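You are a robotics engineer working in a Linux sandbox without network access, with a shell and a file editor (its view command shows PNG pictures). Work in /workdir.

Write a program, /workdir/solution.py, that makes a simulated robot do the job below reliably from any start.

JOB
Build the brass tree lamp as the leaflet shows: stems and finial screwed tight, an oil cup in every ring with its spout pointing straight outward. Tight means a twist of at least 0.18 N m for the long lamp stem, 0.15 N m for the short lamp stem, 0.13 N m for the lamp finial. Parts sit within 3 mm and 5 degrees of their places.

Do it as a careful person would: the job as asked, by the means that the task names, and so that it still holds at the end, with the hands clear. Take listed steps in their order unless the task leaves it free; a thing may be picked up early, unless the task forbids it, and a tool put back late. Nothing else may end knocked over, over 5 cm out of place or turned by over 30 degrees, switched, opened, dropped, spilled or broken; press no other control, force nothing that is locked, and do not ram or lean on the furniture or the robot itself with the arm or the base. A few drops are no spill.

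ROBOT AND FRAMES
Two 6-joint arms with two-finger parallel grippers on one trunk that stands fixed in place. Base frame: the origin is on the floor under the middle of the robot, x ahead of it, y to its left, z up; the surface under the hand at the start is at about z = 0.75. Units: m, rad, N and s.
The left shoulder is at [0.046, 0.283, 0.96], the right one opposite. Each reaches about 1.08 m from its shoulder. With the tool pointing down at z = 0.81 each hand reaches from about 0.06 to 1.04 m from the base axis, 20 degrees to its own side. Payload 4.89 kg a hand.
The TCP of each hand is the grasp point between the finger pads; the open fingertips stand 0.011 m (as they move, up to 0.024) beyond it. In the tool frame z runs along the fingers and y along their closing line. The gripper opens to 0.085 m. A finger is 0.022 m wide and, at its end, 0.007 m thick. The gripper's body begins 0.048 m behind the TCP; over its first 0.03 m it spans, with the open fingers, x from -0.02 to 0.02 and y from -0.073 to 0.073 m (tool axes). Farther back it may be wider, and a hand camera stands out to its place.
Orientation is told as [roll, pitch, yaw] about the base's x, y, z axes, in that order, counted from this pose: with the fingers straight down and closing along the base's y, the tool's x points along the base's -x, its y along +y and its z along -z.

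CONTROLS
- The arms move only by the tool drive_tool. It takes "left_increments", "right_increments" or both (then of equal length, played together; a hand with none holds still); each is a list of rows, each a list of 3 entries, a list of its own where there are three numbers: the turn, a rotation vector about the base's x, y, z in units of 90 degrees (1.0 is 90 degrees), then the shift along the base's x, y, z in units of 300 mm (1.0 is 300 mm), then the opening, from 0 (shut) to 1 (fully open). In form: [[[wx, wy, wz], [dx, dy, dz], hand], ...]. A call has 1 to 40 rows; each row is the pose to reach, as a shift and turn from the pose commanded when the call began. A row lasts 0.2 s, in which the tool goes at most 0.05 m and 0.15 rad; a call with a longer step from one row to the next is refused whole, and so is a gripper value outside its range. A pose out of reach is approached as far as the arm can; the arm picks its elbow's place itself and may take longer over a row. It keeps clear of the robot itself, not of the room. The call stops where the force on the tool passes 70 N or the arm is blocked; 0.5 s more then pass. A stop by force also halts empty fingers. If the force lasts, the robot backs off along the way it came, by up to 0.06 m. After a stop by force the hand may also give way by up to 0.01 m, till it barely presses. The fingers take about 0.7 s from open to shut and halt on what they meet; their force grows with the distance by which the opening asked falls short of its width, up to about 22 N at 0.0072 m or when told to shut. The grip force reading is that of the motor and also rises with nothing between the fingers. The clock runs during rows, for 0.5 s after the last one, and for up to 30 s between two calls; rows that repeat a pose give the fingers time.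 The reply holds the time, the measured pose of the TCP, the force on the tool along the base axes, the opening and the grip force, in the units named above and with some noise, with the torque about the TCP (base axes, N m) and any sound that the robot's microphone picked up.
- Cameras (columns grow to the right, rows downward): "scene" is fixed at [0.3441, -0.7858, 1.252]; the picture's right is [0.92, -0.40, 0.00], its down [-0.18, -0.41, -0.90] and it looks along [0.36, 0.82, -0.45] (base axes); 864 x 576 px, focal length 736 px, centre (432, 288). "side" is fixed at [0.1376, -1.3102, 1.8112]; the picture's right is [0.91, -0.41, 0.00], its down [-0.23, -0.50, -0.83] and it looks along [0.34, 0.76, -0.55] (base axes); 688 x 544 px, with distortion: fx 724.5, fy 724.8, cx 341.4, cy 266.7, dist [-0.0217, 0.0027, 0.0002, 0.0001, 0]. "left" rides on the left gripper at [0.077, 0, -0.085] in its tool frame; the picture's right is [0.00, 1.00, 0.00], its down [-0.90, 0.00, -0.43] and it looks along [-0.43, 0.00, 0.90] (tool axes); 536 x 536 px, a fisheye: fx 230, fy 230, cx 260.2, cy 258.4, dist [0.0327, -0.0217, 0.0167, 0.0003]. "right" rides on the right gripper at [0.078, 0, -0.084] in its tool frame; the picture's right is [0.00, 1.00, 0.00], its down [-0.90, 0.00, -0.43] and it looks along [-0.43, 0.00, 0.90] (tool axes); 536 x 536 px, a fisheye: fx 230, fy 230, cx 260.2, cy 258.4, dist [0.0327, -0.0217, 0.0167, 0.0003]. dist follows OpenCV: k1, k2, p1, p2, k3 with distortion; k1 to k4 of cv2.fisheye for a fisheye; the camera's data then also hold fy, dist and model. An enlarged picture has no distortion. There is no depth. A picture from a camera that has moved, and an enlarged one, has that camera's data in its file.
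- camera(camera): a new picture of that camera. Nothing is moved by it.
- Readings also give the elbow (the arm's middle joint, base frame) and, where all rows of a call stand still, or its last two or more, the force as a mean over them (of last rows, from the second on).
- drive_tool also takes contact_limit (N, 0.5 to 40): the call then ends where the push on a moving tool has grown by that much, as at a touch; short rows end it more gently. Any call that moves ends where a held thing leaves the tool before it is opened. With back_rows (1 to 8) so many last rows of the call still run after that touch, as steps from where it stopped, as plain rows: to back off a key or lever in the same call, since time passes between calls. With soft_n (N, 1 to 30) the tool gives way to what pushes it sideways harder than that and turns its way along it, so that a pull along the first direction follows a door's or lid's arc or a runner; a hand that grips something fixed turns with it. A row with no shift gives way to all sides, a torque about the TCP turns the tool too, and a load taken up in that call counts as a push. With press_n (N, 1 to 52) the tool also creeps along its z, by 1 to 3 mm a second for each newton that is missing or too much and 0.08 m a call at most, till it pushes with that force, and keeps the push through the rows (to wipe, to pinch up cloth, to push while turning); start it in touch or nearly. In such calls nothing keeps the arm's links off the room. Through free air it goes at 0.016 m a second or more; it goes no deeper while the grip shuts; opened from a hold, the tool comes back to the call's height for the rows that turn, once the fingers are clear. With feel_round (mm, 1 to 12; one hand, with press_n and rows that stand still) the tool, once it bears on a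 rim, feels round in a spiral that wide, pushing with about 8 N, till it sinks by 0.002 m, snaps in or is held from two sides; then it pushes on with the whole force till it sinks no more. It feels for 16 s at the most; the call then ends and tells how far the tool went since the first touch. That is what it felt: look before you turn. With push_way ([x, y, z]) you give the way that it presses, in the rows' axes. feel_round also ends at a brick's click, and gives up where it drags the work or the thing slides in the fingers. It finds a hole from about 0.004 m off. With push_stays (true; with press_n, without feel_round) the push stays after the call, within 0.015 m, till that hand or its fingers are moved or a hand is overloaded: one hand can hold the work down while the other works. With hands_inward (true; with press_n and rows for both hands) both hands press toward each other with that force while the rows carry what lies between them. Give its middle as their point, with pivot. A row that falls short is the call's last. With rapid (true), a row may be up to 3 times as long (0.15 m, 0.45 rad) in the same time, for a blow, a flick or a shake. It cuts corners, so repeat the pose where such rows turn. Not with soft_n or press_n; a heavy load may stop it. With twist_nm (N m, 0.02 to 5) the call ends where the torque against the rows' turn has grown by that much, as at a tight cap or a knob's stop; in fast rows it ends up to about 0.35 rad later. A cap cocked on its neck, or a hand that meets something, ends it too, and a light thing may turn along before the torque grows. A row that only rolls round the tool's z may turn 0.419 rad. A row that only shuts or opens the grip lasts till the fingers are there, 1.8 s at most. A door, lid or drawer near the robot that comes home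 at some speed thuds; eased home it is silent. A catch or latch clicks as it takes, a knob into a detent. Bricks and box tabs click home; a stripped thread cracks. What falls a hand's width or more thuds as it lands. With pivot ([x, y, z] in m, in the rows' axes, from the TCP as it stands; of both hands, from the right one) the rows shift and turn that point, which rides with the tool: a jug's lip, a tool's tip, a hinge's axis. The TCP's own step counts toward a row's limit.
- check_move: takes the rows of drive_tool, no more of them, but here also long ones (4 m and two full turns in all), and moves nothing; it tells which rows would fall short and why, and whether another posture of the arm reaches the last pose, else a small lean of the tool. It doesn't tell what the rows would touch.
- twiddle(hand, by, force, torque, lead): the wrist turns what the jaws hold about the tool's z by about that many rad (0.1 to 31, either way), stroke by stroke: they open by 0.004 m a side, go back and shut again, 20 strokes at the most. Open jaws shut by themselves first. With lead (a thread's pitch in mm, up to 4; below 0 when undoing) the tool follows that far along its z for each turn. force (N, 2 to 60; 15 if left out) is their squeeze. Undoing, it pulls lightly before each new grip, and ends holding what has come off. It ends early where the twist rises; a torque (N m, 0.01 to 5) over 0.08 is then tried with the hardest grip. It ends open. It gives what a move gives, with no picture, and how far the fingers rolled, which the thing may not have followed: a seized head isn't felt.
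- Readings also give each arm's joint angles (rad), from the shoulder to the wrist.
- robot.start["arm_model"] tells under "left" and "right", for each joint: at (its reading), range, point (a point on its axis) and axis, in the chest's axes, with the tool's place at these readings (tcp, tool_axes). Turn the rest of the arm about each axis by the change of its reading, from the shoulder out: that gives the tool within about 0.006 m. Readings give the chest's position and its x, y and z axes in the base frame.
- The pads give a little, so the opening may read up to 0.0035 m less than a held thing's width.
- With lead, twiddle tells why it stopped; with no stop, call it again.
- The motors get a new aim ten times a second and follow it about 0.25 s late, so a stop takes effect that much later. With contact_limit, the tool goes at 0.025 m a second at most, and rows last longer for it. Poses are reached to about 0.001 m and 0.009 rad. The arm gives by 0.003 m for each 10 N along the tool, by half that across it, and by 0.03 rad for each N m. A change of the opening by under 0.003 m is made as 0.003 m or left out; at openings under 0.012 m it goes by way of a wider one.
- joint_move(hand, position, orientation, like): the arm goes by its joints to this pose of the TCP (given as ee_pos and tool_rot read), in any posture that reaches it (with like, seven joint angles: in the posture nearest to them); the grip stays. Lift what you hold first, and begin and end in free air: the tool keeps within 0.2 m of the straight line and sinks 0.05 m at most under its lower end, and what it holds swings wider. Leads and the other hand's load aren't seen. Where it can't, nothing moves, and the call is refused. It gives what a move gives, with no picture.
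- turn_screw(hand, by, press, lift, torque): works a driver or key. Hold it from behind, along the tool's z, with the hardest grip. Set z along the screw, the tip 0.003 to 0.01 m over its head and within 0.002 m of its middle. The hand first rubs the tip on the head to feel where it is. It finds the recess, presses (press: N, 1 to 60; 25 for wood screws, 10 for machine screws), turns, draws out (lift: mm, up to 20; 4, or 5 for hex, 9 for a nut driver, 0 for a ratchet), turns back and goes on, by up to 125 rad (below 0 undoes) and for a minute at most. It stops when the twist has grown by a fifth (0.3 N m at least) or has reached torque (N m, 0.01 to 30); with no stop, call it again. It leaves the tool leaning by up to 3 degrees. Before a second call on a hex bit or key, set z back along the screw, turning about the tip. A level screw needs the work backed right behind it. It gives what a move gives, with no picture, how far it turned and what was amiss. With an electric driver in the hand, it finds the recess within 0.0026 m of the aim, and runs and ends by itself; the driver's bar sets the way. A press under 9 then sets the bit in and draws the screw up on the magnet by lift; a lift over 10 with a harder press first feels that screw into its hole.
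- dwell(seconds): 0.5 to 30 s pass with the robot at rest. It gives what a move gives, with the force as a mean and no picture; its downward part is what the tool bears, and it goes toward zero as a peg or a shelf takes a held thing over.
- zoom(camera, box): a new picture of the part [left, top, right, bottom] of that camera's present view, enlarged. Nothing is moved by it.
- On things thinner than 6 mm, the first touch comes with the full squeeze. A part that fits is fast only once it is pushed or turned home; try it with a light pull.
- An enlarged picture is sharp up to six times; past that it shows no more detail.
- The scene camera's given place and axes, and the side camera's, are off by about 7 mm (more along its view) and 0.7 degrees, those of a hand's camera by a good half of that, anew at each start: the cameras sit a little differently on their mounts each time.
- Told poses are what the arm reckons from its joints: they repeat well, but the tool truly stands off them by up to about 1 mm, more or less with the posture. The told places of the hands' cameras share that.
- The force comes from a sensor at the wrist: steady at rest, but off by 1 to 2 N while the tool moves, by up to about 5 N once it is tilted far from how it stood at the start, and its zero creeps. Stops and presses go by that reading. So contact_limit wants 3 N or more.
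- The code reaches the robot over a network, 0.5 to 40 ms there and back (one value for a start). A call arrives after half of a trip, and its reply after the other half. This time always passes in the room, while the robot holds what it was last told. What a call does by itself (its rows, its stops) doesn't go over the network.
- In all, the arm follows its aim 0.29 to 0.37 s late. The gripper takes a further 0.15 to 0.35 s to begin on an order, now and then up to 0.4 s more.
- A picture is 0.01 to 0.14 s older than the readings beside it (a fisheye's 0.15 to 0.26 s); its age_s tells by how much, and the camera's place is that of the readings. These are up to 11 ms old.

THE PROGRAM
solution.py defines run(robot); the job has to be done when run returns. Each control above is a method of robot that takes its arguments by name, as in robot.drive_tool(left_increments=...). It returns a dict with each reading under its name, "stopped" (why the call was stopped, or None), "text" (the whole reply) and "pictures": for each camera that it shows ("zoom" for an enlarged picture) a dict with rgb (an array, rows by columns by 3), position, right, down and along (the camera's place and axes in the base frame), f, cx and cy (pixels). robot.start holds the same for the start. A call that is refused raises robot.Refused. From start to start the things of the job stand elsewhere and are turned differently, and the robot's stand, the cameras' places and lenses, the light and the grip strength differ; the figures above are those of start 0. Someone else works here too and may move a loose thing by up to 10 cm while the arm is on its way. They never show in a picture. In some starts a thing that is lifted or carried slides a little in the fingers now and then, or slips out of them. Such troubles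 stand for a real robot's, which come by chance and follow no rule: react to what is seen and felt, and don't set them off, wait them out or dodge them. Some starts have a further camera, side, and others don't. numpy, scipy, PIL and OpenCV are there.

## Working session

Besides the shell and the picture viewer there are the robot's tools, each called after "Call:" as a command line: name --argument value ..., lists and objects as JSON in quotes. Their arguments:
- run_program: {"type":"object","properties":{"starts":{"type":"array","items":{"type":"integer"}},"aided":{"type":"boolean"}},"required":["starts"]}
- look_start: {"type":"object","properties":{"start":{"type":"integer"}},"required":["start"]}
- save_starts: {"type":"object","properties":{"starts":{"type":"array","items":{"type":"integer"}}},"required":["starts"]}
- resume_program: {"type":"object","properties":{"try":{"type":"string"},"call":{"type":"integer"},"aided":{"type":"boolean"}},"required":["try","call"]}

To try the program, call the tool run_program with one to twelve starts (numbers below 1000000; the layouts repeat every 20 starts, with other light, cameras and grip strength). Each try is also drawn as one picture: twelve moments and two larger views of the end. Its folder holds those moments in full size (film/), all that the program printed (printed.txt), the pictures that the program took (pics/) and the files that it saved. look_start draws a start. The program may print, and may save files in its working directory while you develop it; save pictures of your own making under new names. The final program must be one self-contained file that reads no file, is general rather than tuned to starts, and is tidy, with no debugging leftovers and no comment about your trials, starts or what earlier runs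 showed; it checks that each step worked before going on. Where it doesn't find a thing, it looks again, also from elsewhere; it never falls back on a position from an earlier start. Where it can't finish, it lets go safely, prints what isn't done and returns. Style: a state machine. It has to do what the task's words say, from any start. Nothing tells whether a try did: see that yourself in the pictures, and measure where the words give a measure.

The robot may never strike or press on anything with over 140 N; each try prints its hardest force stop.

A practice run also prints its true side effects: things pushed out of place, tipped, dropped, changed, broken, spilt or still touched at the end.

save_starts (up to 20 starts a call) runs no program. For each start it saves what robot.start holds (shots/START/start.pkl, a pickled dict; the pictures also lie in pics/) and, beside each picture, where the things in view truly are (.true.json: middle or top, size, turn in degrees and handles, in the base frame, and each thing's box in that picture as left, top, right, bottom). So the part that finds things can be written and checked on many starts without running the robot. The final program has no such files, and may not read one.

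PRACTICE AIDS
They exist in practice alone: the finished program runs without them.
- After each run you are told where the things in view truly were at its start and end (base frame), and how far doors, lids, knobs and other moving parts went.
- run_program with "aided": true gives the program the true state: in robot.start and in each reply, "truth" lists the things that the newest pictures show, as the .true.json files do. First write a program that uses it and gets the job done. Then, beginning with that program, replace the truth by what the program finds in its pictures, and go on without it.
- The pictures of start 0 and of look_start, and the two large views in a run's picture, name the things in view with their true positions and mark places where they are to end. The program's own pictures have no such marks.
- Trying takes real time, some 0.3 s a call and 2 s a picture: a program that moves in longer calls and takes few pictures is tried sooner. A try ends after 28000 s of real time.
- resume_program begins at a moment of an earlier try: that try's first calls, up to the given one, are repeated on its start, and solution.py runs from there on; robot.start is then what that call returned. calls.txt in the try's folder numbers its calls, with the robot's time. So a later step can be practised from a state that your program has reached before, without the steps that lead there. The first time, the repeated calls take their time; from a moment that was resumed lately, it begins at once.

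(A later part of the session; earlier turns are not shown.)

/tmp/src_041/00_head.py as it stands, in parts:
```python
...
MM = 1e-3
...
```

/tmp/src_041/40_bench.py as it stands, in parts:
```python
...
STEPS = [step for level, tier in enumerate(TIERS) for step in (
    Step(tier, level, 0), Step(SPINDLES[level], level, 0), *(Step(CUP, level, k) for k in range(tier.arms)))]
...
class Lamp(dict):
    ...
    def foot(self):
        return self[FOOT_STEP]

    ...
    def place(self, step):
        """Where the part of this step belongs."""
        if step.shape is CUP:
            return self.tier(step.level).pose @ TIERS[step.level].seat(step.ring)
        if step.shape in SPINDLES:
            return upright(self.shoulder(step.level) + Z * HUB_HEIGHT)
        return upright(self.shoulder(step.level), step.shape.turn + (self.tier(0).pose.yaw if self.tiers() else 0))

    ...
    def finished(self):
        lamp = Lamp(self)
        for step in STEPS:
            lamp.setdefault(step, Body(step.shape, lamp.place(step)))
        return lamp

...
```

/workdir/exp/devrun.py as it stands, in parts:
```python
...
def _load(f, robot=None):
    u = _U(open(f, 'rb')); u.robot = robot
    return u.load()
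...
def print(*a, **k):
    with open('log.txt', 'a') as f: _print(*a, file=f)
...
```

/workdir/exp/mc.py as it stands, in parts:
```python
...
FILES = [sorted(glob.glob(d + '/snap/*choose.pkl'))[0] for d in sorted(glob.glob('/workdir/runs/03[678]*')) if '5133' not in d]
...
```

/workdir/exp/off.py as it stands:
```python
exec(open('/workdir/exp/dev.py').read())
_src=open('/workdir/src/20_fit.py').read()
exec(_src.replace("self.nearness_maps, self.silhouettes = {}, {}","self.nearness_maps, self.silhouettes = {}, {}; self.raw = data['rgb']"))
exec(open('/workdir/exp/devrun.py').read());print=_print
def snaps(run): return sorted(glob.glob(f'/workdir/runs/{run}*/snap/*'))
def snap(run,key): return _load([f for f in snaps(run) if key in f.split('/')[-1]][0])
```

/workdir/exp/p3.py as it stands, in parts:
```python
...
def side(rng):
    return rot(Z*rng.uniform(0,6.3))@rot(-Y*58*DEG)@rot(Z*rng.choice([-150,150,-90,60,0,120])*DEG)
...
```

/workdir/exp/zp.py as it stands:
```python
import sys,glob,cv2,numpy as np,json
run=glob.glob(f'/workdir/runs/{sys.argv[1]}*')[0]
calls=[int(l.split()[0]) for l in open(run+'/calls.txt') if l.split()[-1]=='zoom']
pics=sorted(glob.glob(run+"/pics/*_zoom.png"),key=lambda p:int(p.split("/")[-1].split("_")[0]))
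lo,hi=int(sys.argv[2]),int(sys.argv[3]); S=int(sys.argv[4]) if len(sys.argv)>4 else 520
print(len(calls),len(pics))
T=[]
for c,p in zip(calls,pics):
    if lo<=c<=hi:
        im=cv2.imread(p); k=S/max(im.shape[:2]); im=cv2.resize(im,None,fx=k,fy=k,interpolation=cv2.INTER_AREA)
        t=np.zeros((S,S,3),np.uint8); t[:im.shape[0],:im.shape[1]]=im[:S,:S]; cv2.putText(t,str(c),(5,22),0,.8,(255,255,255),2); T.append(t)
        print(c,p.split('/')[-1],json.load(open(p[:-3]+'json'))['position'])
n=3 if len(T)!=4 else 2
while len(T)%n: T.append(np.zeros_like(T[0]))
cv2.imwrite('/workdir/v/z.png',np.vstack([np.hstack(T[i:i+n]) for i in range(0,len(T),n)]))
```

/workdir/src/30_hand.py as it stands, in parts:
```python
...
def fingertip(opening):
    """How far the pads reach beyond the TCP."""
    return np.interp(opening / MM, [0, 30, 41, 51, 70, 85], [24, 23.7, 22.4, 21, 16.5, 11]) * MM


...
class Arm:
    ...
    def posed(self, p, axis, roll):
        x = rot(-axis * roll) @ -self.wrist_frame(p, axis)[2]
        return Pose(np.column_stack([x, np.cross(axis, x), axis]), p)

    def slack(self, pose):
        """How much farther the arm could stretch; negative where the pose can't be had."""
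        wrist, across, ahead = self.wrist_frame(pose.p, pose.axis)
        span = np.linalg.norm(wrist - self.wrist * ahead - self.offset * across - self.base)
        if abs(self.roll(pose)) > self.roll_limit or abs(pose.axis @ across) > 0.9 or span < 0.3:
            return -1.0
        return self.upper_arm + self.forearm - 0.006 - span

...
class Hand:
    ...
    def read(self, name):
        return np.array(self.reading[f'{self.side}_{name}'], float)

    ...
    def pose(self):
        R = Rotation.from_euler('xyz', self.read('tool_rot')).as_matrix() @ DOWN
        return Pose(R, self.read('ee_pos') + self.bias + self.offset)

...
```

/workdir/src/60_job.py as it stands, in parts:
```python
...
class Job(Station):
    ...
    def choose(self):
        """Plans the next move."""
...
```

Call:
run_program --starts '[9000,9021,9043,9064,9085,9106,9127,9148,9170,9191,9217,9242]'

```text
start 9000: the program ran to its end; ended at 1870 s after 535 calls; force stops 0; side effects: none; picture: runs/045_start9000/film.png
truly, at the start (base frame, m): lamp foot middle [0.67, 0.05, 0.81], turned -90.0 degrees; oil cup middle [0.575, -0.109, 0.772], turned -90.0 degrees; oil cup middle [0.575, -0.184, 0.772], turned -90.0 degrees; oil cup middle [0.575, -0.259, 0.772], turned -90.0 degrees; large lamp tier middle [0.65, 0.355, 0.767], turned 0.0 degrees; oil cup middle [0.649, -0.109, 0.772], turned -90.0 degrees; oil cup middle [0.649, -0.184, 0.772], turned -90.0 degrees; medium lamp tier middle [0.81, 0.215, 0.767], turned -70.0 degrees; oil cup middle [0.575, -0.334, 0.772], turned -90.0 degrees; oil cup middle [0.649, -0.259, 0.772], turned -90.0 degrees; oil cup middle [0.649, -0.334, 0.772], turned -90.0 degrees; oil cup middle [0.723, -0.109, 0.772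], turned -90.0 degrees; small lamp tier middle [0.841, 0.398, 0.767], turned -75.0 degrees; oil cup middle [0.723, -0.184, 0.772], turned -90.0 degrees; oil cup middle [0.723, -0.259, 0.772], turned -90.0 degrees; oil cup middle [0.723, -0.334, 0.772], turned -90.0 degrees
truly, at the end (base frame, m): lamp foot middle [0.67, 0.051, 0.81], turned -91.0 degrees; oil cup middle [0.718, 0.129, 0.85], turned 59.0 degrees; oil cup middle [0.715, -0.03, 0.85], turned -61.0 degrees; oil cup middle [0.621, 0.002, 0.936], turned -136.0 degrees; large lamp tier middle [0.671, 0.05, 0.842], turned -31.0 degrees; oil cup middle [0.626, 0.13, 0.85], turned 119.0 degrees; oil cup middle [0.579, 0.052, 0.85], turned 179.0 degrees; medium lamp tier middle [0.67, 0.05, 0.928], turned -91.0 degrees; oil cup middle [0.644, 0.095, 1.004], turned 121.0 degrees; oil cup middle [0.719, 0.098, 0.936], turned 44.0 degrees; oil cup middle [0.719, 0.002, 0.936], turned -46.0 degrees; oil cup middle [0.763, 0.049, 0.85], turned -1.0 degrees; small lamp tier middle [0.682, 0.051, 0.996], turned -89.0 degrees; oil cup middle [0.623, -0.028, 0.85], turned -121.0 degrees; oil cup middle [0.623, 0.099, 0.936], turned 134.0 degrees; oil cup middle [0.721, 0.051, 1.004], turned 1.0 degrees
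lift: the left hand was stopped: stopped in row 7 (left hand): the held thing left the tool; the commanded pose is now the measured one
approach: the oil cup is not where it was
The lamp is built.

start 9021: the program ran to its end; ended at 1675 s after 465 calls; force stops 0; side effects: none; picture: runs/045_start9021/film.png
truly, at the start (base frame, m): lamp foot middle [0.67, 0.05, 0.81], turned -90.0 degrees; oil cup middle [0.575, -0.109, 0.772], turned -90.0 degrees; oil cup middle [0.575, -0.184, 0.772], turned -90.0 degrees; oil cup middle [0.575, -0.259, 0.772], turned -90.0 degrees; large lamp tier middle [0.65, 0.355, 0.767], turned 0.0 degrees; oil cup middle [0.649, -0.109, 0.772], turned -90.0 degrees; oil cup middle [0.649, -0.184, 0.772], turned -90.0 degrees; medium lamp tier middle [0.81, 0.215, 0.767], turned -70.0 degrees; oil cup middle [0.575, -0.334, 0.772], turned -90.0 degrees; oil cup middle [0.649, -0.259, 0.772], turned -90.0 degrees; oil cup middle [0.649, -0.334, 0.772], turned -90.0 degrees; oil cup middle [0.723, -0.109, 0.772], turned -90.0 degrees; small lamp tier middle [0.841, 0.398, 0.767], turned -75.0 degrees; oil cup middle [0.723, -0.184, 0.772], turned -90.0 degrees; oil cup middle [0.723, -0.259, 0.772], turned -90.0 degrees; oil cup middle [0.723, -0.334, 0.772], turned -90.0 degrees
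truly, at the end (base frame, m): lamp foot middle [0.67, 0.05, 0.81], turned -90.0 degrees; oil cup middle [0.625, 0.13, 0.85], turned 120.0 degrees; oil cup middle [0.717, -0.029, 0.85], turned -60.0 degrees; oil cup middle [0.623, 0.001, 0.936], turned -135.0 degrees; large lamp tier middle [0.671, 0.05, 0.842], turned -30.0 degrees; oil cup middle [0.763, 0.05, 0.85], turned 0.0 degrees; oil cup middle [0.579, 0.05, 0.85], turned -180.0 degrees; medium lamp tier middle [0.671, 0.05, 0.928], turned -90.0 degrees; oil cup middle [0.646, 0.006, 1.004], turned -120.0 degrees; oil cup middle [0.719, 0.099, 0.936], turned 45.0 degrees; oil cup middle [0.722, 0.05, 1.004], turned 0.0 degrees; oil cup middle [0.717, 0.13, 0.85], turned 60.0 degrees; small lamp tier middle [0.683, 0.05, 0.996], turned -89.0 degrees; oil cup middle [0.624, -0.03, 0.85], turned -120.0 degrees; oil cup middle [0.622, 0.098, 0.936], turned 135.0 degrees; oil cup middle [0.645, 0.094, 1.004], turned 121.0 degrees
The lamp is built.

start 9043: the program ran to its end; ended at 1567 s after 435 calls; force stops 0; side effects: none; picture: runs/045_start9043/film.png
truly, at the start (base frame, m): lamp foot middle [0.72, 0.0, 0.81], turned -90.0 degrees; oil cup middle [0.625, -0.159, 0.772], turned -90.0 degrees; oil cup middle [0.625, -0.234, 0.772], turned -90.0 degrees; oil cup middle [0.625, -0.309, 0.772], turned -90.0 degrees; large lamp tier middle [0.7, 0.305, 0.767], turned 0.0 degrees; oil cup middle [0.699, -0.159, 0.772], turned -90.0 degrees; oil cup middle [0.699, -0.234, 0.772], turned -90.0 degrees; medium lamp tier middle [0.86, 0.165, 0.767], turned -70.0 degrees; oil cup middle [0.625, -0.384, 0.772], turned -90.0 degrees; oil cup middle [0.699, -0.309, 0.772], turned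 -90.0 degrees; oil cup middle [0.699, -0.384, 0.772], turned -90.0 degrees; oil cup middle [0.773, -0.159, 0.772], turned -90.0 degrees; small lamp tier middle [0.891, 0.348, 0.767], turned -75.0 degrees; oil cup middle [0.773, -0.234, 0.772], turned -90.0 degrees; oil cup middle [0.773, -0.309, 0.772], turned -90.0 degrees; oil cup middle [0.773, -0.384, 0.772], turned -90.0 degrees
truly, at the end (base frame, m): lamp foot middle [0.72, 0.0, 0.81], turned -90.0 degrees; oil cup middle [0.675, 0.079, 0.85], turned 120.0 degrees; oil cup middle [0.766, -0.079, 0.85], turned -60.0 degrees; oil cup middle [0.672, -0.048, 0.936], turned -135.0 degrees; large lamp tier middle [0.72, 0.0, 0.842], turned -30.0 degrees; oil cup middle [0.812, 0.0, 0.85], turned 0.0 degrees; oil cup middle [0.627, 0.0, 0.85], turned -180.0 degrees; medium lamp tier middle [0.72, 0.001, 0.928], turned -90.0 degrees; oil cup middle [0.694, 0.044, 1.004], turned 119.0 degrees; oil cup middle [0.768, 0.049, 0.936], turned 45.0 degrees; oil cup middle [0.768, -0.048, 0.936], turned -45.0 degrees; oil cup middle [0.766, 0.08, 0.85], turned 60.0 degrees; small lamp tier middle [0.731, 0.0, 0.996], turned -90.0 degrees; oil cup middle [0.675, -0.079, 0.85], turned -120.0 degrees; oil cup middle [0.671, 0.049, 0.936], turned 135.0 degrees; oil cup middle [0.77, 0.0, 1.004], turned -1.0 degrees
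The lamp is built.

start 9064: the program ran to its end; ended at 1846 s after 516 calls; force stops 0; side effects: none; picture: runs/045_start9064/film.png
truly, at the start (base frame, m): lamp foot middle [0.769, -0.071, 0.81], turned 90.0 degrees; oil cup middle [0.625, -0.209, 0.772], turned -90.0 degrees; oil cup middle [0.625, -0.284, 0.772], turned -90.0 degrees; oil cup middle [0.625, -0.359, 0.772], turned -90.0 degrees; large lamp tier middle [0.7, 0.255, 0.767], turned 0.0 degrees; oil cup middle [0.699, -0.209, 0.772], turned -90.0 degrees; oil cup middle [0.699, -0.284, 0.772], turned -90.0 degrees; medium lamp tier middle [0.86, 0.115, 0.767], turned -70.0 degrees; oil cup middle [0.625, -0.434, 0.772], turned -90.0 degrees; oil cup middle [0.699, -0.359, 0.772], turned -90.0 degrees; oil cup middle [0.699, -0.434, 0.772], turned -90.0 degrees; oil cup middle [0.773, -0.209, 0.772], turned -90.0 degrees; small lamp tier middle [0.891, 0.298, 0.767], turned -75.0 degrees; oil cup middle [0.773, -0.284, 0.772], turned -90.0 degrees; oil cup middle [0.773, -0.359, 0.772], turned -90.0 degrees; oil cup middle [0.773, -0.434, 0.772], turned -90.0 degrees
truly, at the end (base frame, m): lamp foot middle [0.769, -0.071, 0.81], turned 90.0 degrees; oil cup middle [0.724, 0.009, 0.85], turned 120.0 degrees; oil cup middle [0.816, -0.15, 0.85], turned -60.0 degrees; oil cup middle [0.721, -0.119, 0.936], turned -135.0 degrees; large lamp tier middle [0.769, -0.07, 0.842], turned -30.0 degrees; oil cup middle [0.815, 0.01, 0.85], turned 60.0 degrees; oil cup middle [0.724, -0.15, 0.85], turned -120.0 degrees; medium lamp tier middle [0.769, -0.071, 0.928], turned -90.0 degrees; oil cup middle [0.744, -0.114, 1.004], turned -120.0 degrees; oil cup middle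 [0.721, -0.023, 0.936], turned 135.0 degrees; oil cup middle [0.744, -0.026, 1.004], turned 120.0 degrees; oil cup middle [0.861, -0.07, 0.85], turned 0.0 degrees; small lamp tier middle [0.781, -0.07, 0.996], turned -90.0 degrees; oil cup middle [0.677, -0.07, 0.85], turned 180.0 degrees; oil cup middle [0.817, -0.022, 0.936], turned 45.0 degrees; oil cup middle [0.82, -0.07, 1.004], turned 0.0 degrees
The lamp is built.

start 9085: the program ran to its end; ended at 1653 s after 470 calls; force stops 0; side effects: none; picture: runs/045_start9085/film.png
truly, at the start (base frame, m): lamp foot middle [0.67, 0.05, 0.81], turned -90.0 degrees; oil cup middle [0.575, -0.109, 0.772], turned -90.0 degrees; oil cup middle [0.575, -0.184, 0.772], turned -90.0 degrees; oil cup middle [0.575, -0.259, 0.772], turned -90.0 degrees; large lamp tier middle [0.65, 0.355, 0.767], turned 0.0 degrees; oil cup middle [0.649, -0.109, 0.772], turned -90.0 degrees; oil cup middle [0.649, -0.184, 0.772], turned -90.0 degrees; medium lamp tier middle [0.81, 0.215, 0.767], turned -70.0 degrees; oil cup middle [0.575, -0.334, 0.772], turned -90.0 degrees; oil cup middle [0.649, -0.259, 0.772], turned -90.0 degrees; oil cup middle [0.649, -0.334, 0.772], turned -90.0 degrees; oil cup middle [0.723, -0.109, 0.772], turned -90.0 degrees; small lamp tier middle [0.841, 0.398, 0.767], turned -75.0 degrees; oil cup middle [0.723, -0.184, 0.772], turned -90.0 degrees; oil cup middle [0.723, -0.259, 0.772], turned -90.0 degrees; oil cup middle [0.723, -0.334, 0.772], turned -90.0 degrees
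truly, at the end (base frame, m): lamp foot middle [0.67, 0.05, 0.81], turned -90.0 degrees; oil cup middle [0.625, 0.129, 0.85], turned 120.0 degrees; oil cup middle [0.717, -0.03, 0.85], turned -60.0 degrees; oil cup middle [0.622, 0.001, 0.936], turned -135.0 degrees; large lamp tier middle [0.67, 0.049, 0.842], turned -30.0 degrees; oil cup middle [0.762, 0.049, 0.85], turned 0.0 degrees; oil cup middle [0.578, 0.049, 0.85], turned -179.0 degrees; medium lamp tier middle [0.671, 0.05, 0.928], turned -90.0 degrees; oil cup middle [0.644, 0.093, 1.004], turned 121.0 degrees; oil cup middle [0.719, 0.098, 0.936], turned 45.0 degrees; oil cup middle [0.719, 0.0, 0.936], turned -45.0 degrees; oil cup middle [0.716, 0.129, 0.85], turned 60.0 degrees; small lamp tier middle [0.682, 0.051, 0.996], turned -89.0 degrees; oil cup middle [0.625, -0.031, 0.85], turned -120.0 degrees; oil cup middle [0.623, 0.098, 0.936], turned 135.0 degrees; oil cup middle [0.721, 0.052, 1.004], turned 2.0 degrees
grasp: the fingers touched something on their way to the large lamp tier
approach: the large lamp tier is not where it was
The lamp is built.

start 9106: the program ran to its end; ended at 1756 s after 524 calls; force stops 0; side effects: none; picture: runs/045_start9106/film.png
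truly, at the start (base frame, m): lamp foot middle [0.67, 0.05, 0.81], turned -90.0 degrees; oil cup middle [0.575, -0.109, 0.772], turned -90.0 degrees; oil cup middle [0.575, -0.184, 0.772], turned -90.0 degrees; oil cup middle [0.575, -0.259, 0.772], turned -90.0 degrees; large lamp tier middle [0.65, 0.355, 0.767], turned 0.0 degrees; oil cup middle [0.649, -0.109, 0.772], turned -90.0 degrees; oil cup middle [0.649, -0.184, 0.772], turned -90.0 degrees; medium lamp tier middle [0.81, 0.215, 0.767], turned -70.0 degrees; oil cup middle [0.575, -0.334, 0.772], turned -90.0 degrees; oil cup middle [0.649, -0.259, 0.772], turned -90.0 degrees; oil cup middle [0.649, -0.334, 0.772], turned -90.0 degrees; oil cup middle [0.723, -0.109, 0.772], turned -90.0 degrees; small lamp tier middle [0.841, 0.398, 0.767], turned -75.0 degrees; oil cup middle [0.723, -0.184, 0.772], turned -90.0 degrees; oil cup middle [0.723, -0.259, 0.772], turned -90.0 degrees; oil cup middle [0.723, -0.334, 0.772], turned -90.0 degrees
truly, at the end (base frame, m): lamp foot middle [0.67, 0.05, 0.81], turned -90.0 degrees; oil cup middle [0.625, 0.13, 0.85], turned 120.0 degrees; oil cup middle [0.624, -0.03, 0.85], turned -121.0 degrees; oil cup middle [0.623, 0.099, 0.936], turned 134.0 degrees; large lamp tier middle [0.671, 0.05, 0.842], turned -30.0 degrees; oil cup middle [0.762, 0.049, 0.85], turned 0.0 degrees; oil cup middle [0.644, 0.007, 1.004], turned -120.0 degrees; medium lamp tier middle [0.671, 0.05, 0.928], turned -91.0 degrees; oil cup middle [0.72, 0.05, 1.004], turned 0.0 degrees; oil cup middle [0.716, -0.03, 0.85], turned -61.0 degrees; oil cup middle [0.622, 0.002, 0.936], turned -136.0 degrees; oil cup middle [0.717, 0.13, 0.85], turned 60.0 degrees; small lamp tier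 middle [0.682, 0.05, 0.996], turned -90.0 degrees; oil cup middle [0.578, 0.051, 0.85], turned 180.0 degrees; oil cup middle [0.72, 0.098, 0.936], turned 44.0 degrees; oil cup middle [0.719, 0.001, 0.936], turned -45.0 degrees
lift: the right hand was stopped: stopped in row 7 (right hand): the held thing left the tool; the commanded pose is now the measured one
The lamp is built.

start 9127: the program ran to its end; ended at 1819 s after 546 calls; force stops 0; side effects: none; picture: runs/045_start9127/film.png
truly, at the start (base frame, m): lamp foot middle [0.67, 0.0, 0.81], turned -90.0 degrees; oil cup middle [0.575, -0.159, 0.772], turned -90.0 degrees; oil cup middle [0.575, -0.234, 0.772], turned -90.0 degrees; oil cup middle [0.575, -0.309, 0.772], turned -90.0 degrees; large lamp tier middle [0.65, 0.305, 0.767], turned 0.0 degrees; oil cup middle [0.649, -0.159, 0.772], turned -90.0 degrees; oil cup middle [0.649, -0.234, 0.772], turned -90.0 degrees; medium lamp tier middle [0.81, 0.165, 0.767], turned -70.0 degrees; oil cup middle [0.575, -0.384, 0.772], turned -90.0 degrees; oil cup middle [0.649, -0.309, 0.772], turned -90.0 degrees; oil cup middle [0.649, -0.384, 0.772], turned -90.0 degrees; oil cup middle [0.723, -0.159, 0.772], turned -90.0 degrees; small lamp tier middle [0.841, 0.348, 0.767], turned -75.0 degrees; oil cup middle [0.723, -0.234, 0.772], turned -90.0 degrees; oil cup middle [0.723, -0.309, 0.772], turned -90.0 degrees; oil cup middle [0.723, -0.384, 0.772], turned -90.0 degrees
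truly, at the end (base frame, m): lamp foot middle [0.67, 0.0, 0.81], turned -90.0 degrees; oil cup middle [0.625, 0.081, 0.85], turned 118.0 degrees; oil cup middle [0.716, -0.081, 0.85], turned -60.0 degrees; oil cup middle [0.621, -0.046, 0.936], turned -137.0 degrees; large lamp tier middle [0.67, 0.0, 0.842], turned -31.0 degrees; oil cup middle [0.764, -0.001, 0.85], turned -1.0 degrees; oil cup middle [0.577, 0.001, 0.85], turned 179.0 degrees; medium lamp tier middle [0.67, 0.0, 0.928], turned -92.0 degrees; oil cup middle [0.646, 0.045, 1.004], turned 119.0 degrees; oil cup middle [0.72, 0.047, 0.936], turned 43.0 degrees; oil cup middle [0.717, -0.05, 0.936], turned -47.0 degrees; oil cup middle [0.717, 0.079, 0.85], turned 59.0 degrees; small lamp tier middle [0.682, 0.0, 0.996], turned -91.0 degrees; oil cup middle [0.623, -0.08, 0.85], turned -121.0 degrees; oil cup middle [0.623, 0.049, 0.936], turned 133.0 degrees; oil cup middle [0.72, 0.0, 1.004], turned -1.0 degrees
lift: the left hand was stopped: stopped in row 6 (left hand): the held thing left the tool; the commanded pose is now the measured one
grasp: the fingers touched something on their way to the long lamp stem
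approach: the long lamp stem is not where it was
lift: the right hand was stopped: stopped in row 5 (right hand): the held thing left the tool; the commanded pose is now the measured one
The lamp is built.

start 9148: the program ran to its end; ended at 1627 s after 461 calls; force stops 0; side effects: none; picture: runs/045_start9148/film.png
truly, at the start (base frame, m): lamp foot middle [0.72, 0.0, 0.81], turned -90.0 degrees; oil cup middle [0.625, -0.159, 0.772], turned -90.0 degrees; oil cup middle [0.625, -0.234, 0.772], turned -90.0 degrees; oil cup middle [0.625, -0.309, 0.772], turned -90.0 degrees; large lamp tier middle [0.7, 0.305, 0.767], turned 0.0 degrees; oil cup middle [0.699, -0.159, 0.772], turned -90.0 degrees; oil cup middle [0.699, -0.234, 0.772], turned -90.0 degrees; medium lamp tier middle [0.86, 0.165, 0.767], turned -70.0 degrees; oil cup middle [0.625, -0.384, 0.772], turned -90.0 degrees; oil cup middle [0.699, -0.309, 0.772], turned -90.0 degrees; oil cup middle [0.699, -0.384, 0.772], turned -90.0 degrees; oil cup middle [0.773, -0.159, 0.772], turned -90.0 degrees; small lamp tier middle [0.891, 0.348, 0.767], turned -75.0 degrees; oil cup middle [0.772, -0.236, 0.772], turned -94.0 degrees; oil cup middle [0.773, -0.309, 0.772], turned -90.0 degrees; oil cup middle [0.773, -0.384, 0.772], turned -90.0 degrees
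truly, at the end (base frame, m): lamp foot middle [0.72, 0.0, 0.81], turned -90.0 degrees; oil cup middle [0.674, 0.079, 0.85], turned 120.0 degrees; oil cup middle [0.765, -0.08, 0.85], turned -60.0 degrees; oil cup middle [0.672, -0.049, 0.936], turned -135.0 degrees; large lamp tier middle [0.72, 0.0, 0.842], turned -30.0 degrees; oil cup middle [0.812, 0.0, 0.85], turned 0.0 degrees; oil cup middle [0.628, -0.001, 0.85], turned 180.0 degrees; medium lamp tier middle [0.72, 0.0, 0.928], turned -90.0 degrees; oil cup middle [0.695, 0.045, 1.004], turned 120.0 degrees; oil cup middle [0.769, 0.048, 0.936], turned 45.0 degrees; oil cup middle [0.769, -0.048, 0.936], turned -45.0 degrees; oil cup middle [0.766, 0.08, 0.85], turned 60.0 degrees; small lamp tier middle [0.732, 0.001, 0.996], turned -90.0 degrees; oil cup middle [0.674, -0.08, 0.85], turned -120.0 degrees; oil cup middle [0.672, 0.048, 0.936], turned 135.0 degrees; oil cup middle [0.771, 0.0, 1.004], turned 0.0 degrees
The lamp is built.

start 9170: the program ran to its end; ended at 1485 s after 430 calls; force stops 0; side effects: none; picture: runs/045_start9170/film.png
truly, at the start (base frame, m): lamp foot middle [0.77, 0.05, 0.81], turned -90.0 degrees; oil cup middle [0.675, -0.109, 0.772], turned -90.0 degrees; oil cup middle [0.675, -0.184, 0.772], turned -90.0 degrees; oil cup middle [0.675, -0.259, 0.772], turned -90.0 degrees; large lamp tier middle [0.75, 0.355, 0.767], turned 0.0 degrees; oil cup middle [0.749, -0.109, 0.772], turned -90.0 degrees; oil cup middle [0.749, -0.184, 0.772], turned -90.0 degrees; medium lamp tier middle [0.91, 0.215, 0.767], turned -70.0 degrees; oil cup middle [0.675, -0.334, 0.772], turned -90.0 degrees; oil cup middle [0.749, -0.259, 0.772], turned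 -90.0 degrees; oil cup middle [0.749, -0.334, 0.772], turned -90.0 degrees; oil cup middle [0.823, -0.109, 0.772], turned -90.0 degrees; small lamp tier middle [0.941, 0.398, 0.767], turned -75.0 degrees; oil cup middle [0.823, -0.184, 0.772], turned -90.0 degrees; oil cup middle [0.823, -0.259, 0.772], turned -90.0 degrees; oil cup middle [0.823, -0.334, 0.772], turned -90.0 degrees
truly, at the end (base frame, m): lamp foot middle [0.769, 0.051, 0.81], turned -90.0 degrees; oil cup middle [0.725, 0.133, 0.85], turned 119.0 degrees; oil cup middle [0.815, -0.028, 0.85], turned -61.0 degrees; oil cup middle [0.721, 0.003, 0.936], turned -136.0 degrees; large lamp tier middle [0.77, 0.052, 0.842], turned -31.0 degrees; oil cup middle [0.862, 0.051, 0.85], turned -1.0 degrees; oil cup middle [0.677, 0.053, 0.85], turned 180.0 degrees; medium lamp tier middle [0.769, 0.052, 0.928], turned -90.0 degrees; oil cup middle [0.675, -0.334, 0.772], turned -90.0 degrees; oil cup middle [0.817, 0.099, 0.936], turned 45.0 degrees; oil cup middle [0.749, -0.334, 0.772], turned -90.0 degrees; oil cup middle [0.818, 0.131, 0.85], turned 59.0 degrees; small lamp tier middle [0.781, 0.051, 0.996], turned -91.0 degrees; oil cup middle [0.723, -0.027, 0.85], turned -121.0 degrees; oil cup middle [0.721, 0.101, 0.936], turned 134.0 degrees; oil cup middle [0.823, -0.334, 0.772], turned -90.0 degrees
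choose: no way was found to bring the lamp finial
choose: no way was found to bring the lamp finial
choose: no way was found to bring the lamp finial
Not done: the lamp finial is not in its place; the oil cup 1 of the small lamp tier is not in its place; the oil cup 2 of the small lamp tier is not in its place; the oil cup 3 of the small lamp tier is not in its place.

start 9191: the program ran to its end; ended at 1674 s after 506 calls; force stops 0; side effects: none; picture: runs/045_start9191/film.png
truly, at the start (base frame, m): lamp foot middle [0.67, 0.05, 0.81], turned -90.0 degrees; oil cup middle [0.575, -0.109, 0.772], turned -90.0 degrees; oil cup middle [0.575, -0.184, 0.772], turned -90.0 degrees; oil cup middle [0.575, -0.259, 0.772], turned -90.0 degrees; large lamp tier middle [0.65, 0.355, 0.767], turned 0.0 degrees; oil cup middle [0.649, -0.109, 0.772], turned -90.0 degrees; oil cup middle [0.649, -0.184, 0.772], turned -90.0 degrees; medium lamp tier middle [0.81, 0.215, 0.767], turned -70.0 degrees; oil cup middle [0.575, -0.334, 0.772], turned -90.0 degrees; oil cup middle [0.649, -0.259, 0.772], turned -90.0 degrees; oil cup middle [0.649, -0.334, 0.772], turned -90.0 degrees; oil cup middle [0.723, -0.109, 0.772], turned -90.0 degrees; small lamp tier middle [0.841, 0.398, 0.767], turned -75.0 degrees; oil cup middle [0.723, -0.184, 0.772], turned -90.0 degrees; oil cup middle [0.723, -0.259, 0.772], turned -90.0 degrees; oil cup middle [0.723, -0.334, 0.772], turned -90.0 degrees
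truly, at the end (base frame, m): lamp foot middle [0.67, 0.05, 0.81], turned -90.0 degrees; oil cup middle [0.626, 0.13, 0.85], turned 120.0 degrees; oil cup middle [0.717, -0.03, 0.85], turned -60.0 degrees; oil cup middle [0.622, 0.0, 0.936], turned -135.0 degrees; large lamp tier middle [0.671, 0.05, 0.842], turned -30.0 degrees; oil cup middle [0.763, 0.049, 0.85], turned 0.0 degrees; oil cup middle [0.579, 0.05, 0.85], turned 179.0 degrees; medium lamp tier middle [0.671, 0.049, 0.928], turned -90.0 degrees; oil cup middle [0.645, 0.006, 1.004], turned -120.0 degrees; oil cup middle [0.718, 0.098, 0.936], turned 45.0 degrees; oil cup middle [0.719, 0.001, 0.936], turned -45.0 degrees; oil cup middle [0.718, 0.13, 0.85], turned 60.0 degrees; small lamp tier middle [0.683, 0.05, 0.996], turned -90.0 degrees; oil cup middle [0.625, -0.031, 0.85], turned -120.0 degrees; oil cup middle [0.622, 0.097, 0.936], turned 135.0 degrees; oil cup middle [0.721, 0.05, 1.004], turned 0.0 degrees
grasp: the fingers did not close on the large lamp tier
approach: the large lamp tier is not where it was
The lamp is built.

start 9217: the program ran to its end; ended at 2002 s after 587 calls; force stops 0; side effects: none; picture: runs/045_start9217/film.png
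truly, at the start (base frame, m): lamp foot middle [0.62, 0.0, 0.81], turned -90.0 degrees; oil cup middle [0.525, -0.159, 0.772], turned -90.0 degrees; oil cup middle [0.525, -0.234, 0.772], turned -90.0 degrees; oil cup middle [0.525, -0.309, 0.772], turned -90.0 degrees; large lamp tier middle [0.6, 0.305, 0.767], turned 0.0 degrees; oil cup middle [0.599, -0.159, 0.772], turned -90.0 degrees; oil cup middle [0.599, -0.234, 0.772], turned -90.0 degrees; medium lamp tier middle [0.76, 0.165, 0.767], turned -70.0 degrees; oil cup middle [0.525, -0.384, 0.772], turned -90.0 degrees; oil cup middle [0.599, -0.309, 0.772], turned -90.0 degrees; oil cup middle [0.599, -0.384, 0.772], turned -90.0 degrees; oil cup middle [0.673, -0.159, 0.772], turned -90.0 degrees; small lamp tier middle [0.791, 0.348, 0.767], turned -75.0 degrees; oil cup middle [0.673, -0.234, 0.772], turned -90.0 degrees; oil cup middle [0.673, -0.309, 0.772], turned -90.0 degrees; oil cup middle [0.673, -0.384, 0.772], turned -90.0 degrees
truly, at the end (base frame, m): lamp foot middle [0.62, 0.0, 0.81], turned -90.0 degrees; oil cup middle [0.575, 0.08, 0.85], turned 120.0 degrees; oil cup middle [0.666, -0.08, 0.85], turned -60.0 degrees; oil cup middle [0.573, -0.048, 0.936], turned -135.0 degrees; large lamp tier middle [0.62, 0.0, 0.842], turned -30.0 degrees; oil cup middle [0.713, -0.001, 0.85], turned 0.0 degrees; oil cup middle [0.529, 0.001, 0.85], turned 179.0 degrees; medium lamp tier middle [0.621, 0.0, 0.928], turned -90.0 degrees; oil cup middle [0.596, 0.044, 1.004], turned 119.0 degrees; oil cup middle [0.668, 0.049, 0.936], turned 45.0 degrees; oil cup middle [0.67, -0.048, 0.936], turned -45.0 degrees; oil cup middle [0.668, 0.079, 0.85], turned 59.0 degrees; small lamp tier middle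 [0.633, 0.0, 0.996], turned -91.0 degrees; oil cup middle [0.574, -0.08, 0.85], turned -121.0 degrees; oil cup middle [0.573, 0.048, 0.936], turned 135.0 degrees; oil cup middle [0.671, -0.001, 1.004], turned -1.0 degrees
lift: the right hand was stopped: stopped in row 7 (right hand): the held thing left the tool; the commanded pose is now the measured one
grasp: the fingers did not close on the oil cup
approach: the oil cup is not where it was
lift: the right hand was stopped: stopped in row 6 (right hand): the held thing left the tool; the commanded pose is now the measured one
carry: the right hand was stopped: stopped in row 14 (right hand): the held thing left the tool; the commanded pose is now the measured one
The lamp is built.

start 9242: the program ran to its end; ended at 1604 s after 458 calls; force stops 0; side effects: none; picture: runs/045_start9242/film.png
truly, at the start (base frame, m): lamp foot middle [0.72, 0.1, 0.81], turned -90.0 degrees; oil cup middle [0.625, -0.059, 0.772], turned -90.0 degrees; oil cup middle [0.625, -0.134, 0.772], turned -90.0 degrees; oil cup middle [0.625, -0.209, 0.772], turned -90.0 degrees; large lamp tier middle [0.7, 0.405, 0.767], turned 0.0 degrees; oil cup middle [0.699, -0.059, 0.772], turned -90.0 degrees; oil cup middle [0.699, -0.134, 0.772], turned -90.0 degrees; medium lamp tier middle [0.86, 0.265, 0.767], turned -70.0 degrees; oil cup middle [0.625, -0.284, 0.772], turned -90.0 degrees; oil cup middle [0.699, -0.209, 0.772], turned -90.0 degrees; oil cup middle [0.699, -0.284, 0.772], turned -90.0 degrees; oil cup middle [0.773, -0.059, 0.772], turned -90.0 degrees; small lamp tier middle [0.891, 0.448, 0.767], turned -75.0 degrees; oil cup middle [0.773, -0.134, 0.772], turned -90.0 degrees; oil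 cup middle [0.773, -0.209, 0.772], turned -90.0 degrees; oil cup middle [0.773, -0.284, 0.772], turned -90.0 degrees
truly, at the end (base frame, m): lamp foot middle [0.72, 0.1, 0.81], turned -90.0 degrees; oil cup middle [0.675, 0.179, 0.85], turned 120.0 degrees; oil cup middle [0.767, 0.02, 0.85], turned -60.0 degrees; oil cup middle [0.672, 0.051, 0.936], turned -135.0 degrees; large lamp tier middle [0.721, 0.1, 0.842], turned -30.0 degrees; oil cup middle [0.812, 0.099, 0.85], turned -1.0 degrees; oil cup middle [0.628, 0.1, 0.85], turned 180.0 degrees; medium lamp tier middle [0.721, 0.1, 0.928], turned -90.0 degrees; oil cup middle [0.695, 0.143, 1.004], turned 120.0 degrees; oil cup middle [0.769, 0.147, 0.936], turned 45.0 degrees; oil cup middle [0.77, 0.051, 0.936], turned -45.0 degrees; oil cup middle [0.767, 0.179, 0.85], turned 60.0 degrees; small lamp tier middle [0.733, 0.1, 0.996], turned -90.0 degrees; oil cup middle [0.675, 0.02, 0.85], turned -120.0 degrees; oil cup middle [0.672, 0.148, 0.936], turned 135.0 degrees; oil cup middle [0.771, 0.1, 1.004], turned 1.0 degrees
The lamp is built.
```

```bash
cd /workdir; tail -45 runs/045_start9170/calls.txt | tr '\n' ';'; python exp/zp.py 045_start9170 415 430 500
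```

```text
386 1273.0 s drive_tool;387 1275.4 s drive_tool;388 1275.4 s zoom;389 1282.4 s drive_tool;390 1287.5 s drive_tool;391 1287.5 s zoom;392 1291.9 s drive_tool;393 1293.8 s drive_tool;394 1296.2 s drive_tool;395 1301.4 s drive_tool;396 1301.5 s zoom;397 1304.8 s drive_tool;398 1311.6 s drive_tool;399 1313.5 s drive_tool;400 1315.9 s drive_tool;401 1315.9 s zoom;402 1350.5 s drive_tool;403 1355.5 s drive_tool;404 1355.5 s zoom;405 1360.3 s drive_tool;406 1360.3 s zoom;407 1365.0 s drive_tool;408 1365.1 s zoom;409 1371.0 s drive_tool;410 1374.0 s drive_tool;411 1374.1 s zoom;412 1407.5 s drive_tool;413 1407.5 s zoom;414 1412.3 s drive_tool;415 1412.3 s zoom;416 1417.1 s drive_tool;417 1417.1 s zoom;418 1423.1 s drive_tool;419 1426.1 s drive_tool;420 1426.1 s zoom;421 1459.5 s drive_tool;422 1459.6 s zoom;423 1464.4 s drive_tool;424 1464.4 s zoom;425 1469.1 s drive_tool;426 1469.1 s zoom;427 1475.1 s drive_tool;428 1478.1 s drive_tool;429 1478.2 s zoom;430 1485.0 s drive_tool;106 106
415 464_zoom.png [0.724, -0.2847, 0.935]
417 466_zoom.png [0.9205, -0.4278, 0.9342]
420 469_zoom.png [0.8999, -0.2501, 1.0403]
422 472_zoom.png [0.853, -0.0762, 0.9348]
424 474_zoom.png [0.7229, -0.2839, 0.9349]
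426 476_zoom.png [0.9207, -0.4278, 0.9339]
429 479_zoom.png [0.8994, -0.2502, 1.0411]
```

View /workdir/runs/045_start9170/film.png

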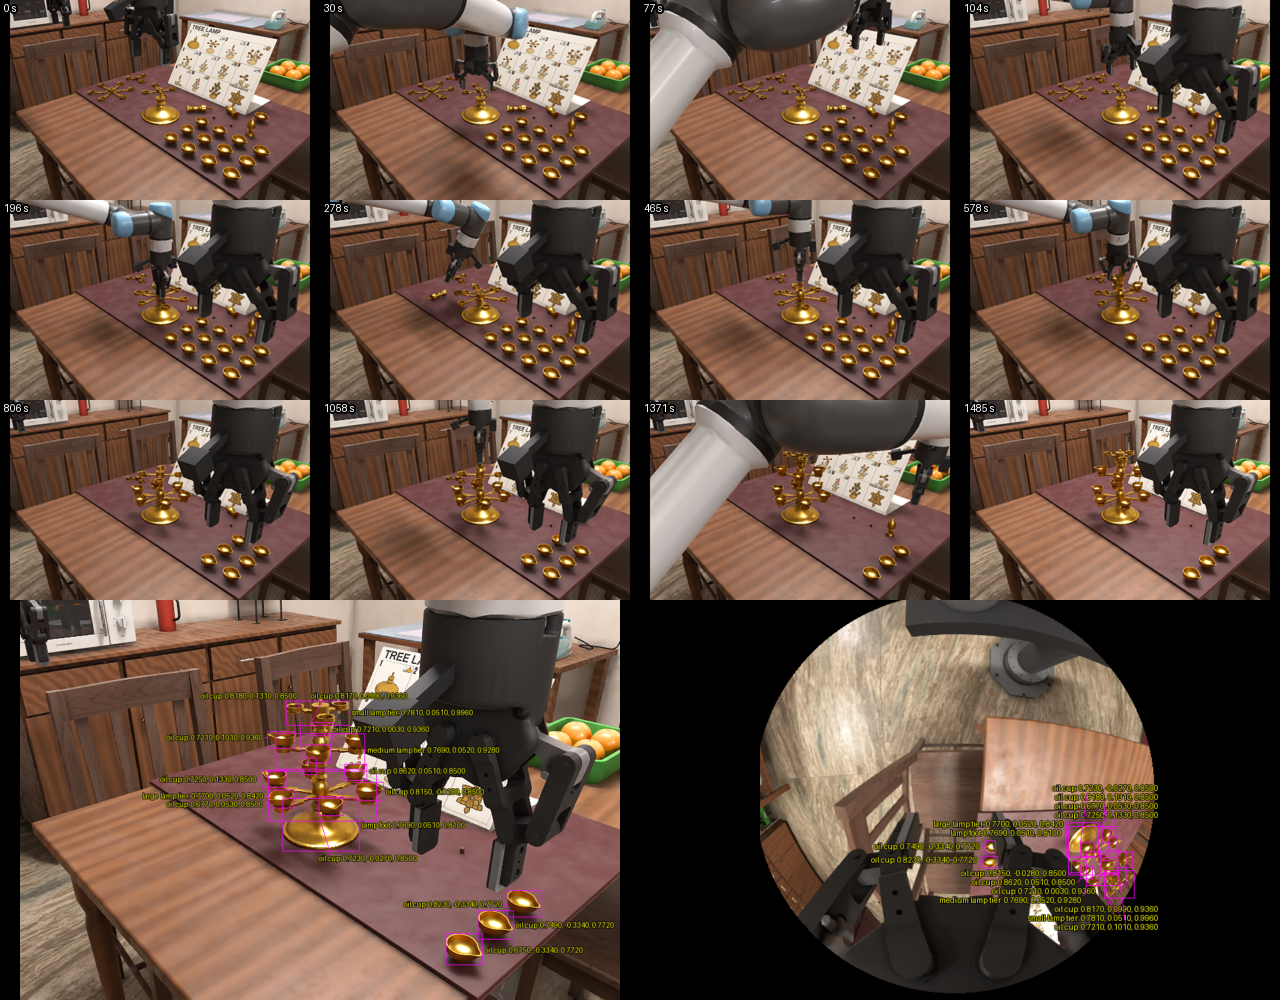

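View /workdir/v/z.png

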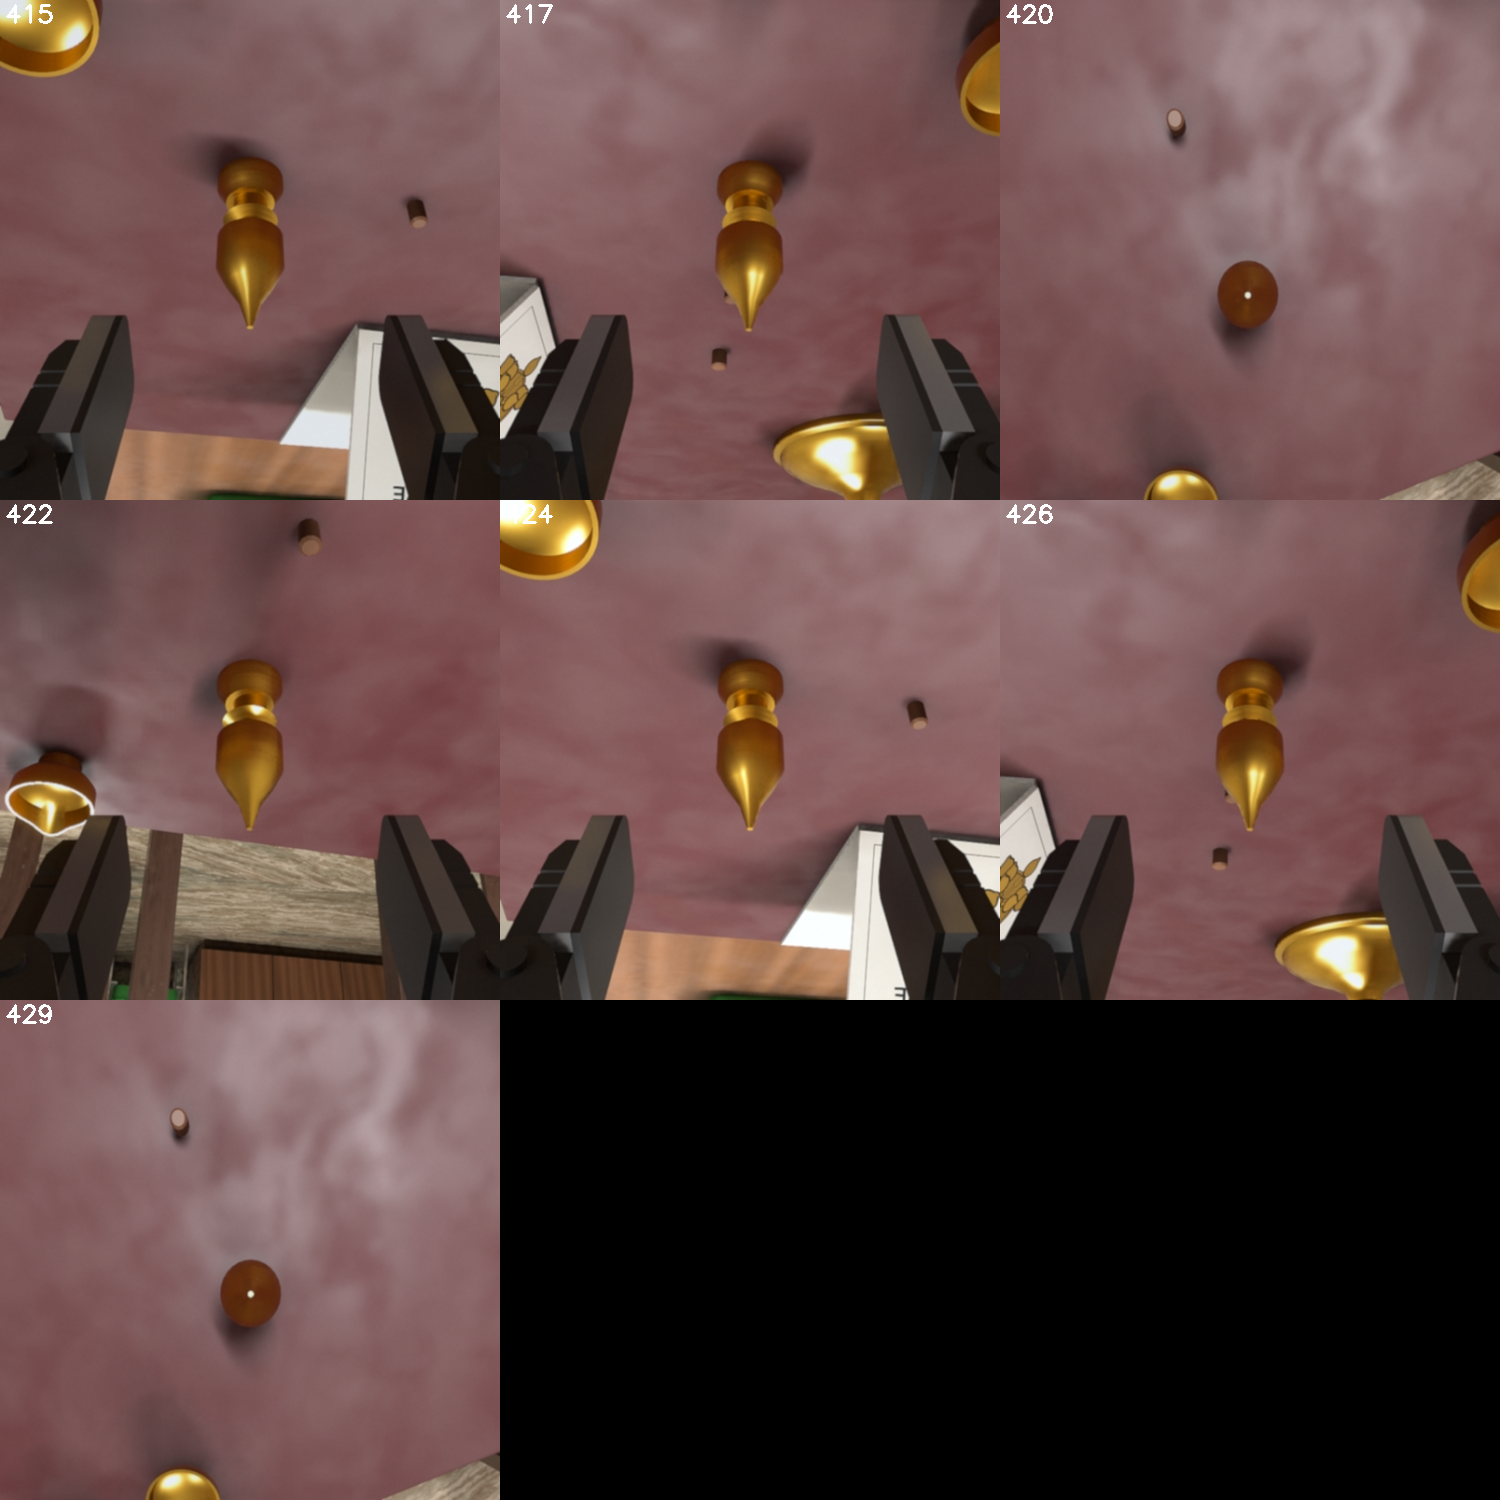

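```bash
cd /workdir && cat > exp/r11.py <<'E'
import sys; sys.argv = sys.argv[:1]
exec(open('/workdir/exp/mc.py').read())
import pickle
for f in FILES + sorted(glob.glob('/workdir/runs/030_start3010/snap/*choose.pkl'))[:1]:
    job = _load(f)[0]; b = job.bench; lamp = b.lamp.finished(); step = STEPS[15]
    if b.lamp.foot.pose.p[0] < 0.715: continue
    p = lamp.place(step)(Z * (step.shape.hold.height + fingertip(0.026) - 9 * MM))
    print(f.split('/')[3], b.lamp.foot.pose.p, p, [(h.side[0], h.arm.base.round(3).tolist(), [round(h.arm.slack(h.arm.posed(p + Z * z * MM, -Z, 0)) / MM, 1) for z in (0, 30, 45, 55)]) for h in job.hands], round(job.hands[0].arm.upper_arm, 4), round(job.hands[0].arm.forearm, 4))
E
python exp/r11.py; ls runs/045_start9170/pics | head -8; cat runs/045_start9170/pics/000_left.json | head -30
```

```text
036_start4010 [0.77  0.05  0.759] [0.77  0.05  1.059] [('l', [0.06, 0.42, 0.96], [np.float64(41.7), np.float64(27.9), np.float64(20.7), np.float64(15.7)]), ('r', [0.06, -0.42, 0.96], [np.float64(-5.0), np.float64(-18.0), np.float64(-24.8), np.float64(-29.5)])] 0.425 0.392
036_start4063 [ 0.721 -0.001  0.759] [ 0.721 -0.001  1.06 ] [('l', [0.06, 0.42, 0.96], [np.float64(57.1), np.float64(43.1), np.float64(35.7), np.float64(30.7)]), ('r', [0.06, -0.42, 0.96], [np.float64(58.1), np.float64(44.1), np.float64(36.7), np.float64(31.6)])] 0.425 0.3921
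036_start4084 [ 0.768 -0.072  0.759] [ 0.768 -0.072  1.059] [('l', [0.06, 0.42, 0.96], [np.float64(-14.6), np.float64(-27.4), np.float64(-34.2), np.float64(-38.8)]), ('r', [0.06, -0.42, 0.96], [np.float64(51.9), np.float64(38.0), np.float64(30.7), np.float64(25.7)])] 0.425 0.392
037_start5042 [0.718 0.1   0.759] [0.718 0.1   1.059] [('l', [0.06, 0.42, 0.96], [np.float64(103.8), np.float64(88.8), np.float64(81.0), np.float64(75.6)]), ('r', [0.06, -0.42, 0.96], [np.float64(6.5), np.float64(-6.7), np.float64(-13.6), np.float64(-18.4)])] 0.425 0.392
037_start5088 [0.721 0.001 0.76 ] [0.721 0.001 1.06 ] [('l', [0.06, 0.42, 0.96], [np.float64(57.9), np.float64(43.8), np.float64(36.5), np.float64(31.4)]), ('r', [0.06, -0.42, 0.96], [np.float64(57.0), np.float64(43.0), np.float64(35.6), np.float64(30.5)])] 0.425 0.392
038_start6013 [0.72  0.036 0.759] [0.72  0.036 1.059] [('l', [0.06, 0.42, 0.96], [np.float64(75.6), np.float64(61.2), np.float64(53.6), np.float64(48.5)]), ('r', [0.06, -0.42, 0.96], [np.float64(40.6), np.float64(26.9), np.float64(19.7), np.float64(14.7)])] 0.425 0.392
038_start6033 [0.721 0.035 0.759] [0.721 0.035 1.059] [('l', [0.06, 0.42, 0.96], [np.float64(74.4), np.float64(60.0), np.float64(52.5), np.float64(47.3)]), ('r', [0.06, -0.42, 0.96], [np.float64(40.7), np.float64(27.0), np.float64(19.8), np.float64(14.8)])] 0.4251 0.3919
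030_start3010 [0.77  0.051 0.758] [0.77  0.051 1.059] [('l', [0.06, 0.42, 0.96], [np.float64(42.4), np.float64(28.6), np.float64(21.4), np.float64(16.5)]), ('r', [0.06, -0.42, 0.96], [np.float64(-4.9), np.float64(-17.9), np.float64(-24.7), np.float64(-29.4)])] 0.425 0.392
000_left.json
000_left.png
000_right.json
000_right.png
000_scene.json
000_scene.png
000_side.json
000_side.png
{"position": [0.4871, 0.3465, 1.1739], "right": [0.001, 1.0, 0.0035], "down": [0.9025, -0.0025, 0.4307], "along": [0.4307, 0.0027, -0.9025], "f": 230.0, "cx": 260.2, "cy": 258.4, "fy": 230.0, "dist": [0.0327, -0.0217, 0.0167, 0.0003], "model": "fisheye", "age_s": 0.193}
```

Call:
save_starts --starts '[9170,7170]'

```text
shots/9170: start.pkl, pics/000_scene.true.json, pics/000_right.true.json, pics/000_left.true.json, pics/000_side.true.json
shots/7170: start.pkl, pics/000_scene.true.json, pics/000_right.true.json, pics/000_left.true.json, pics/000_side.true.json
```

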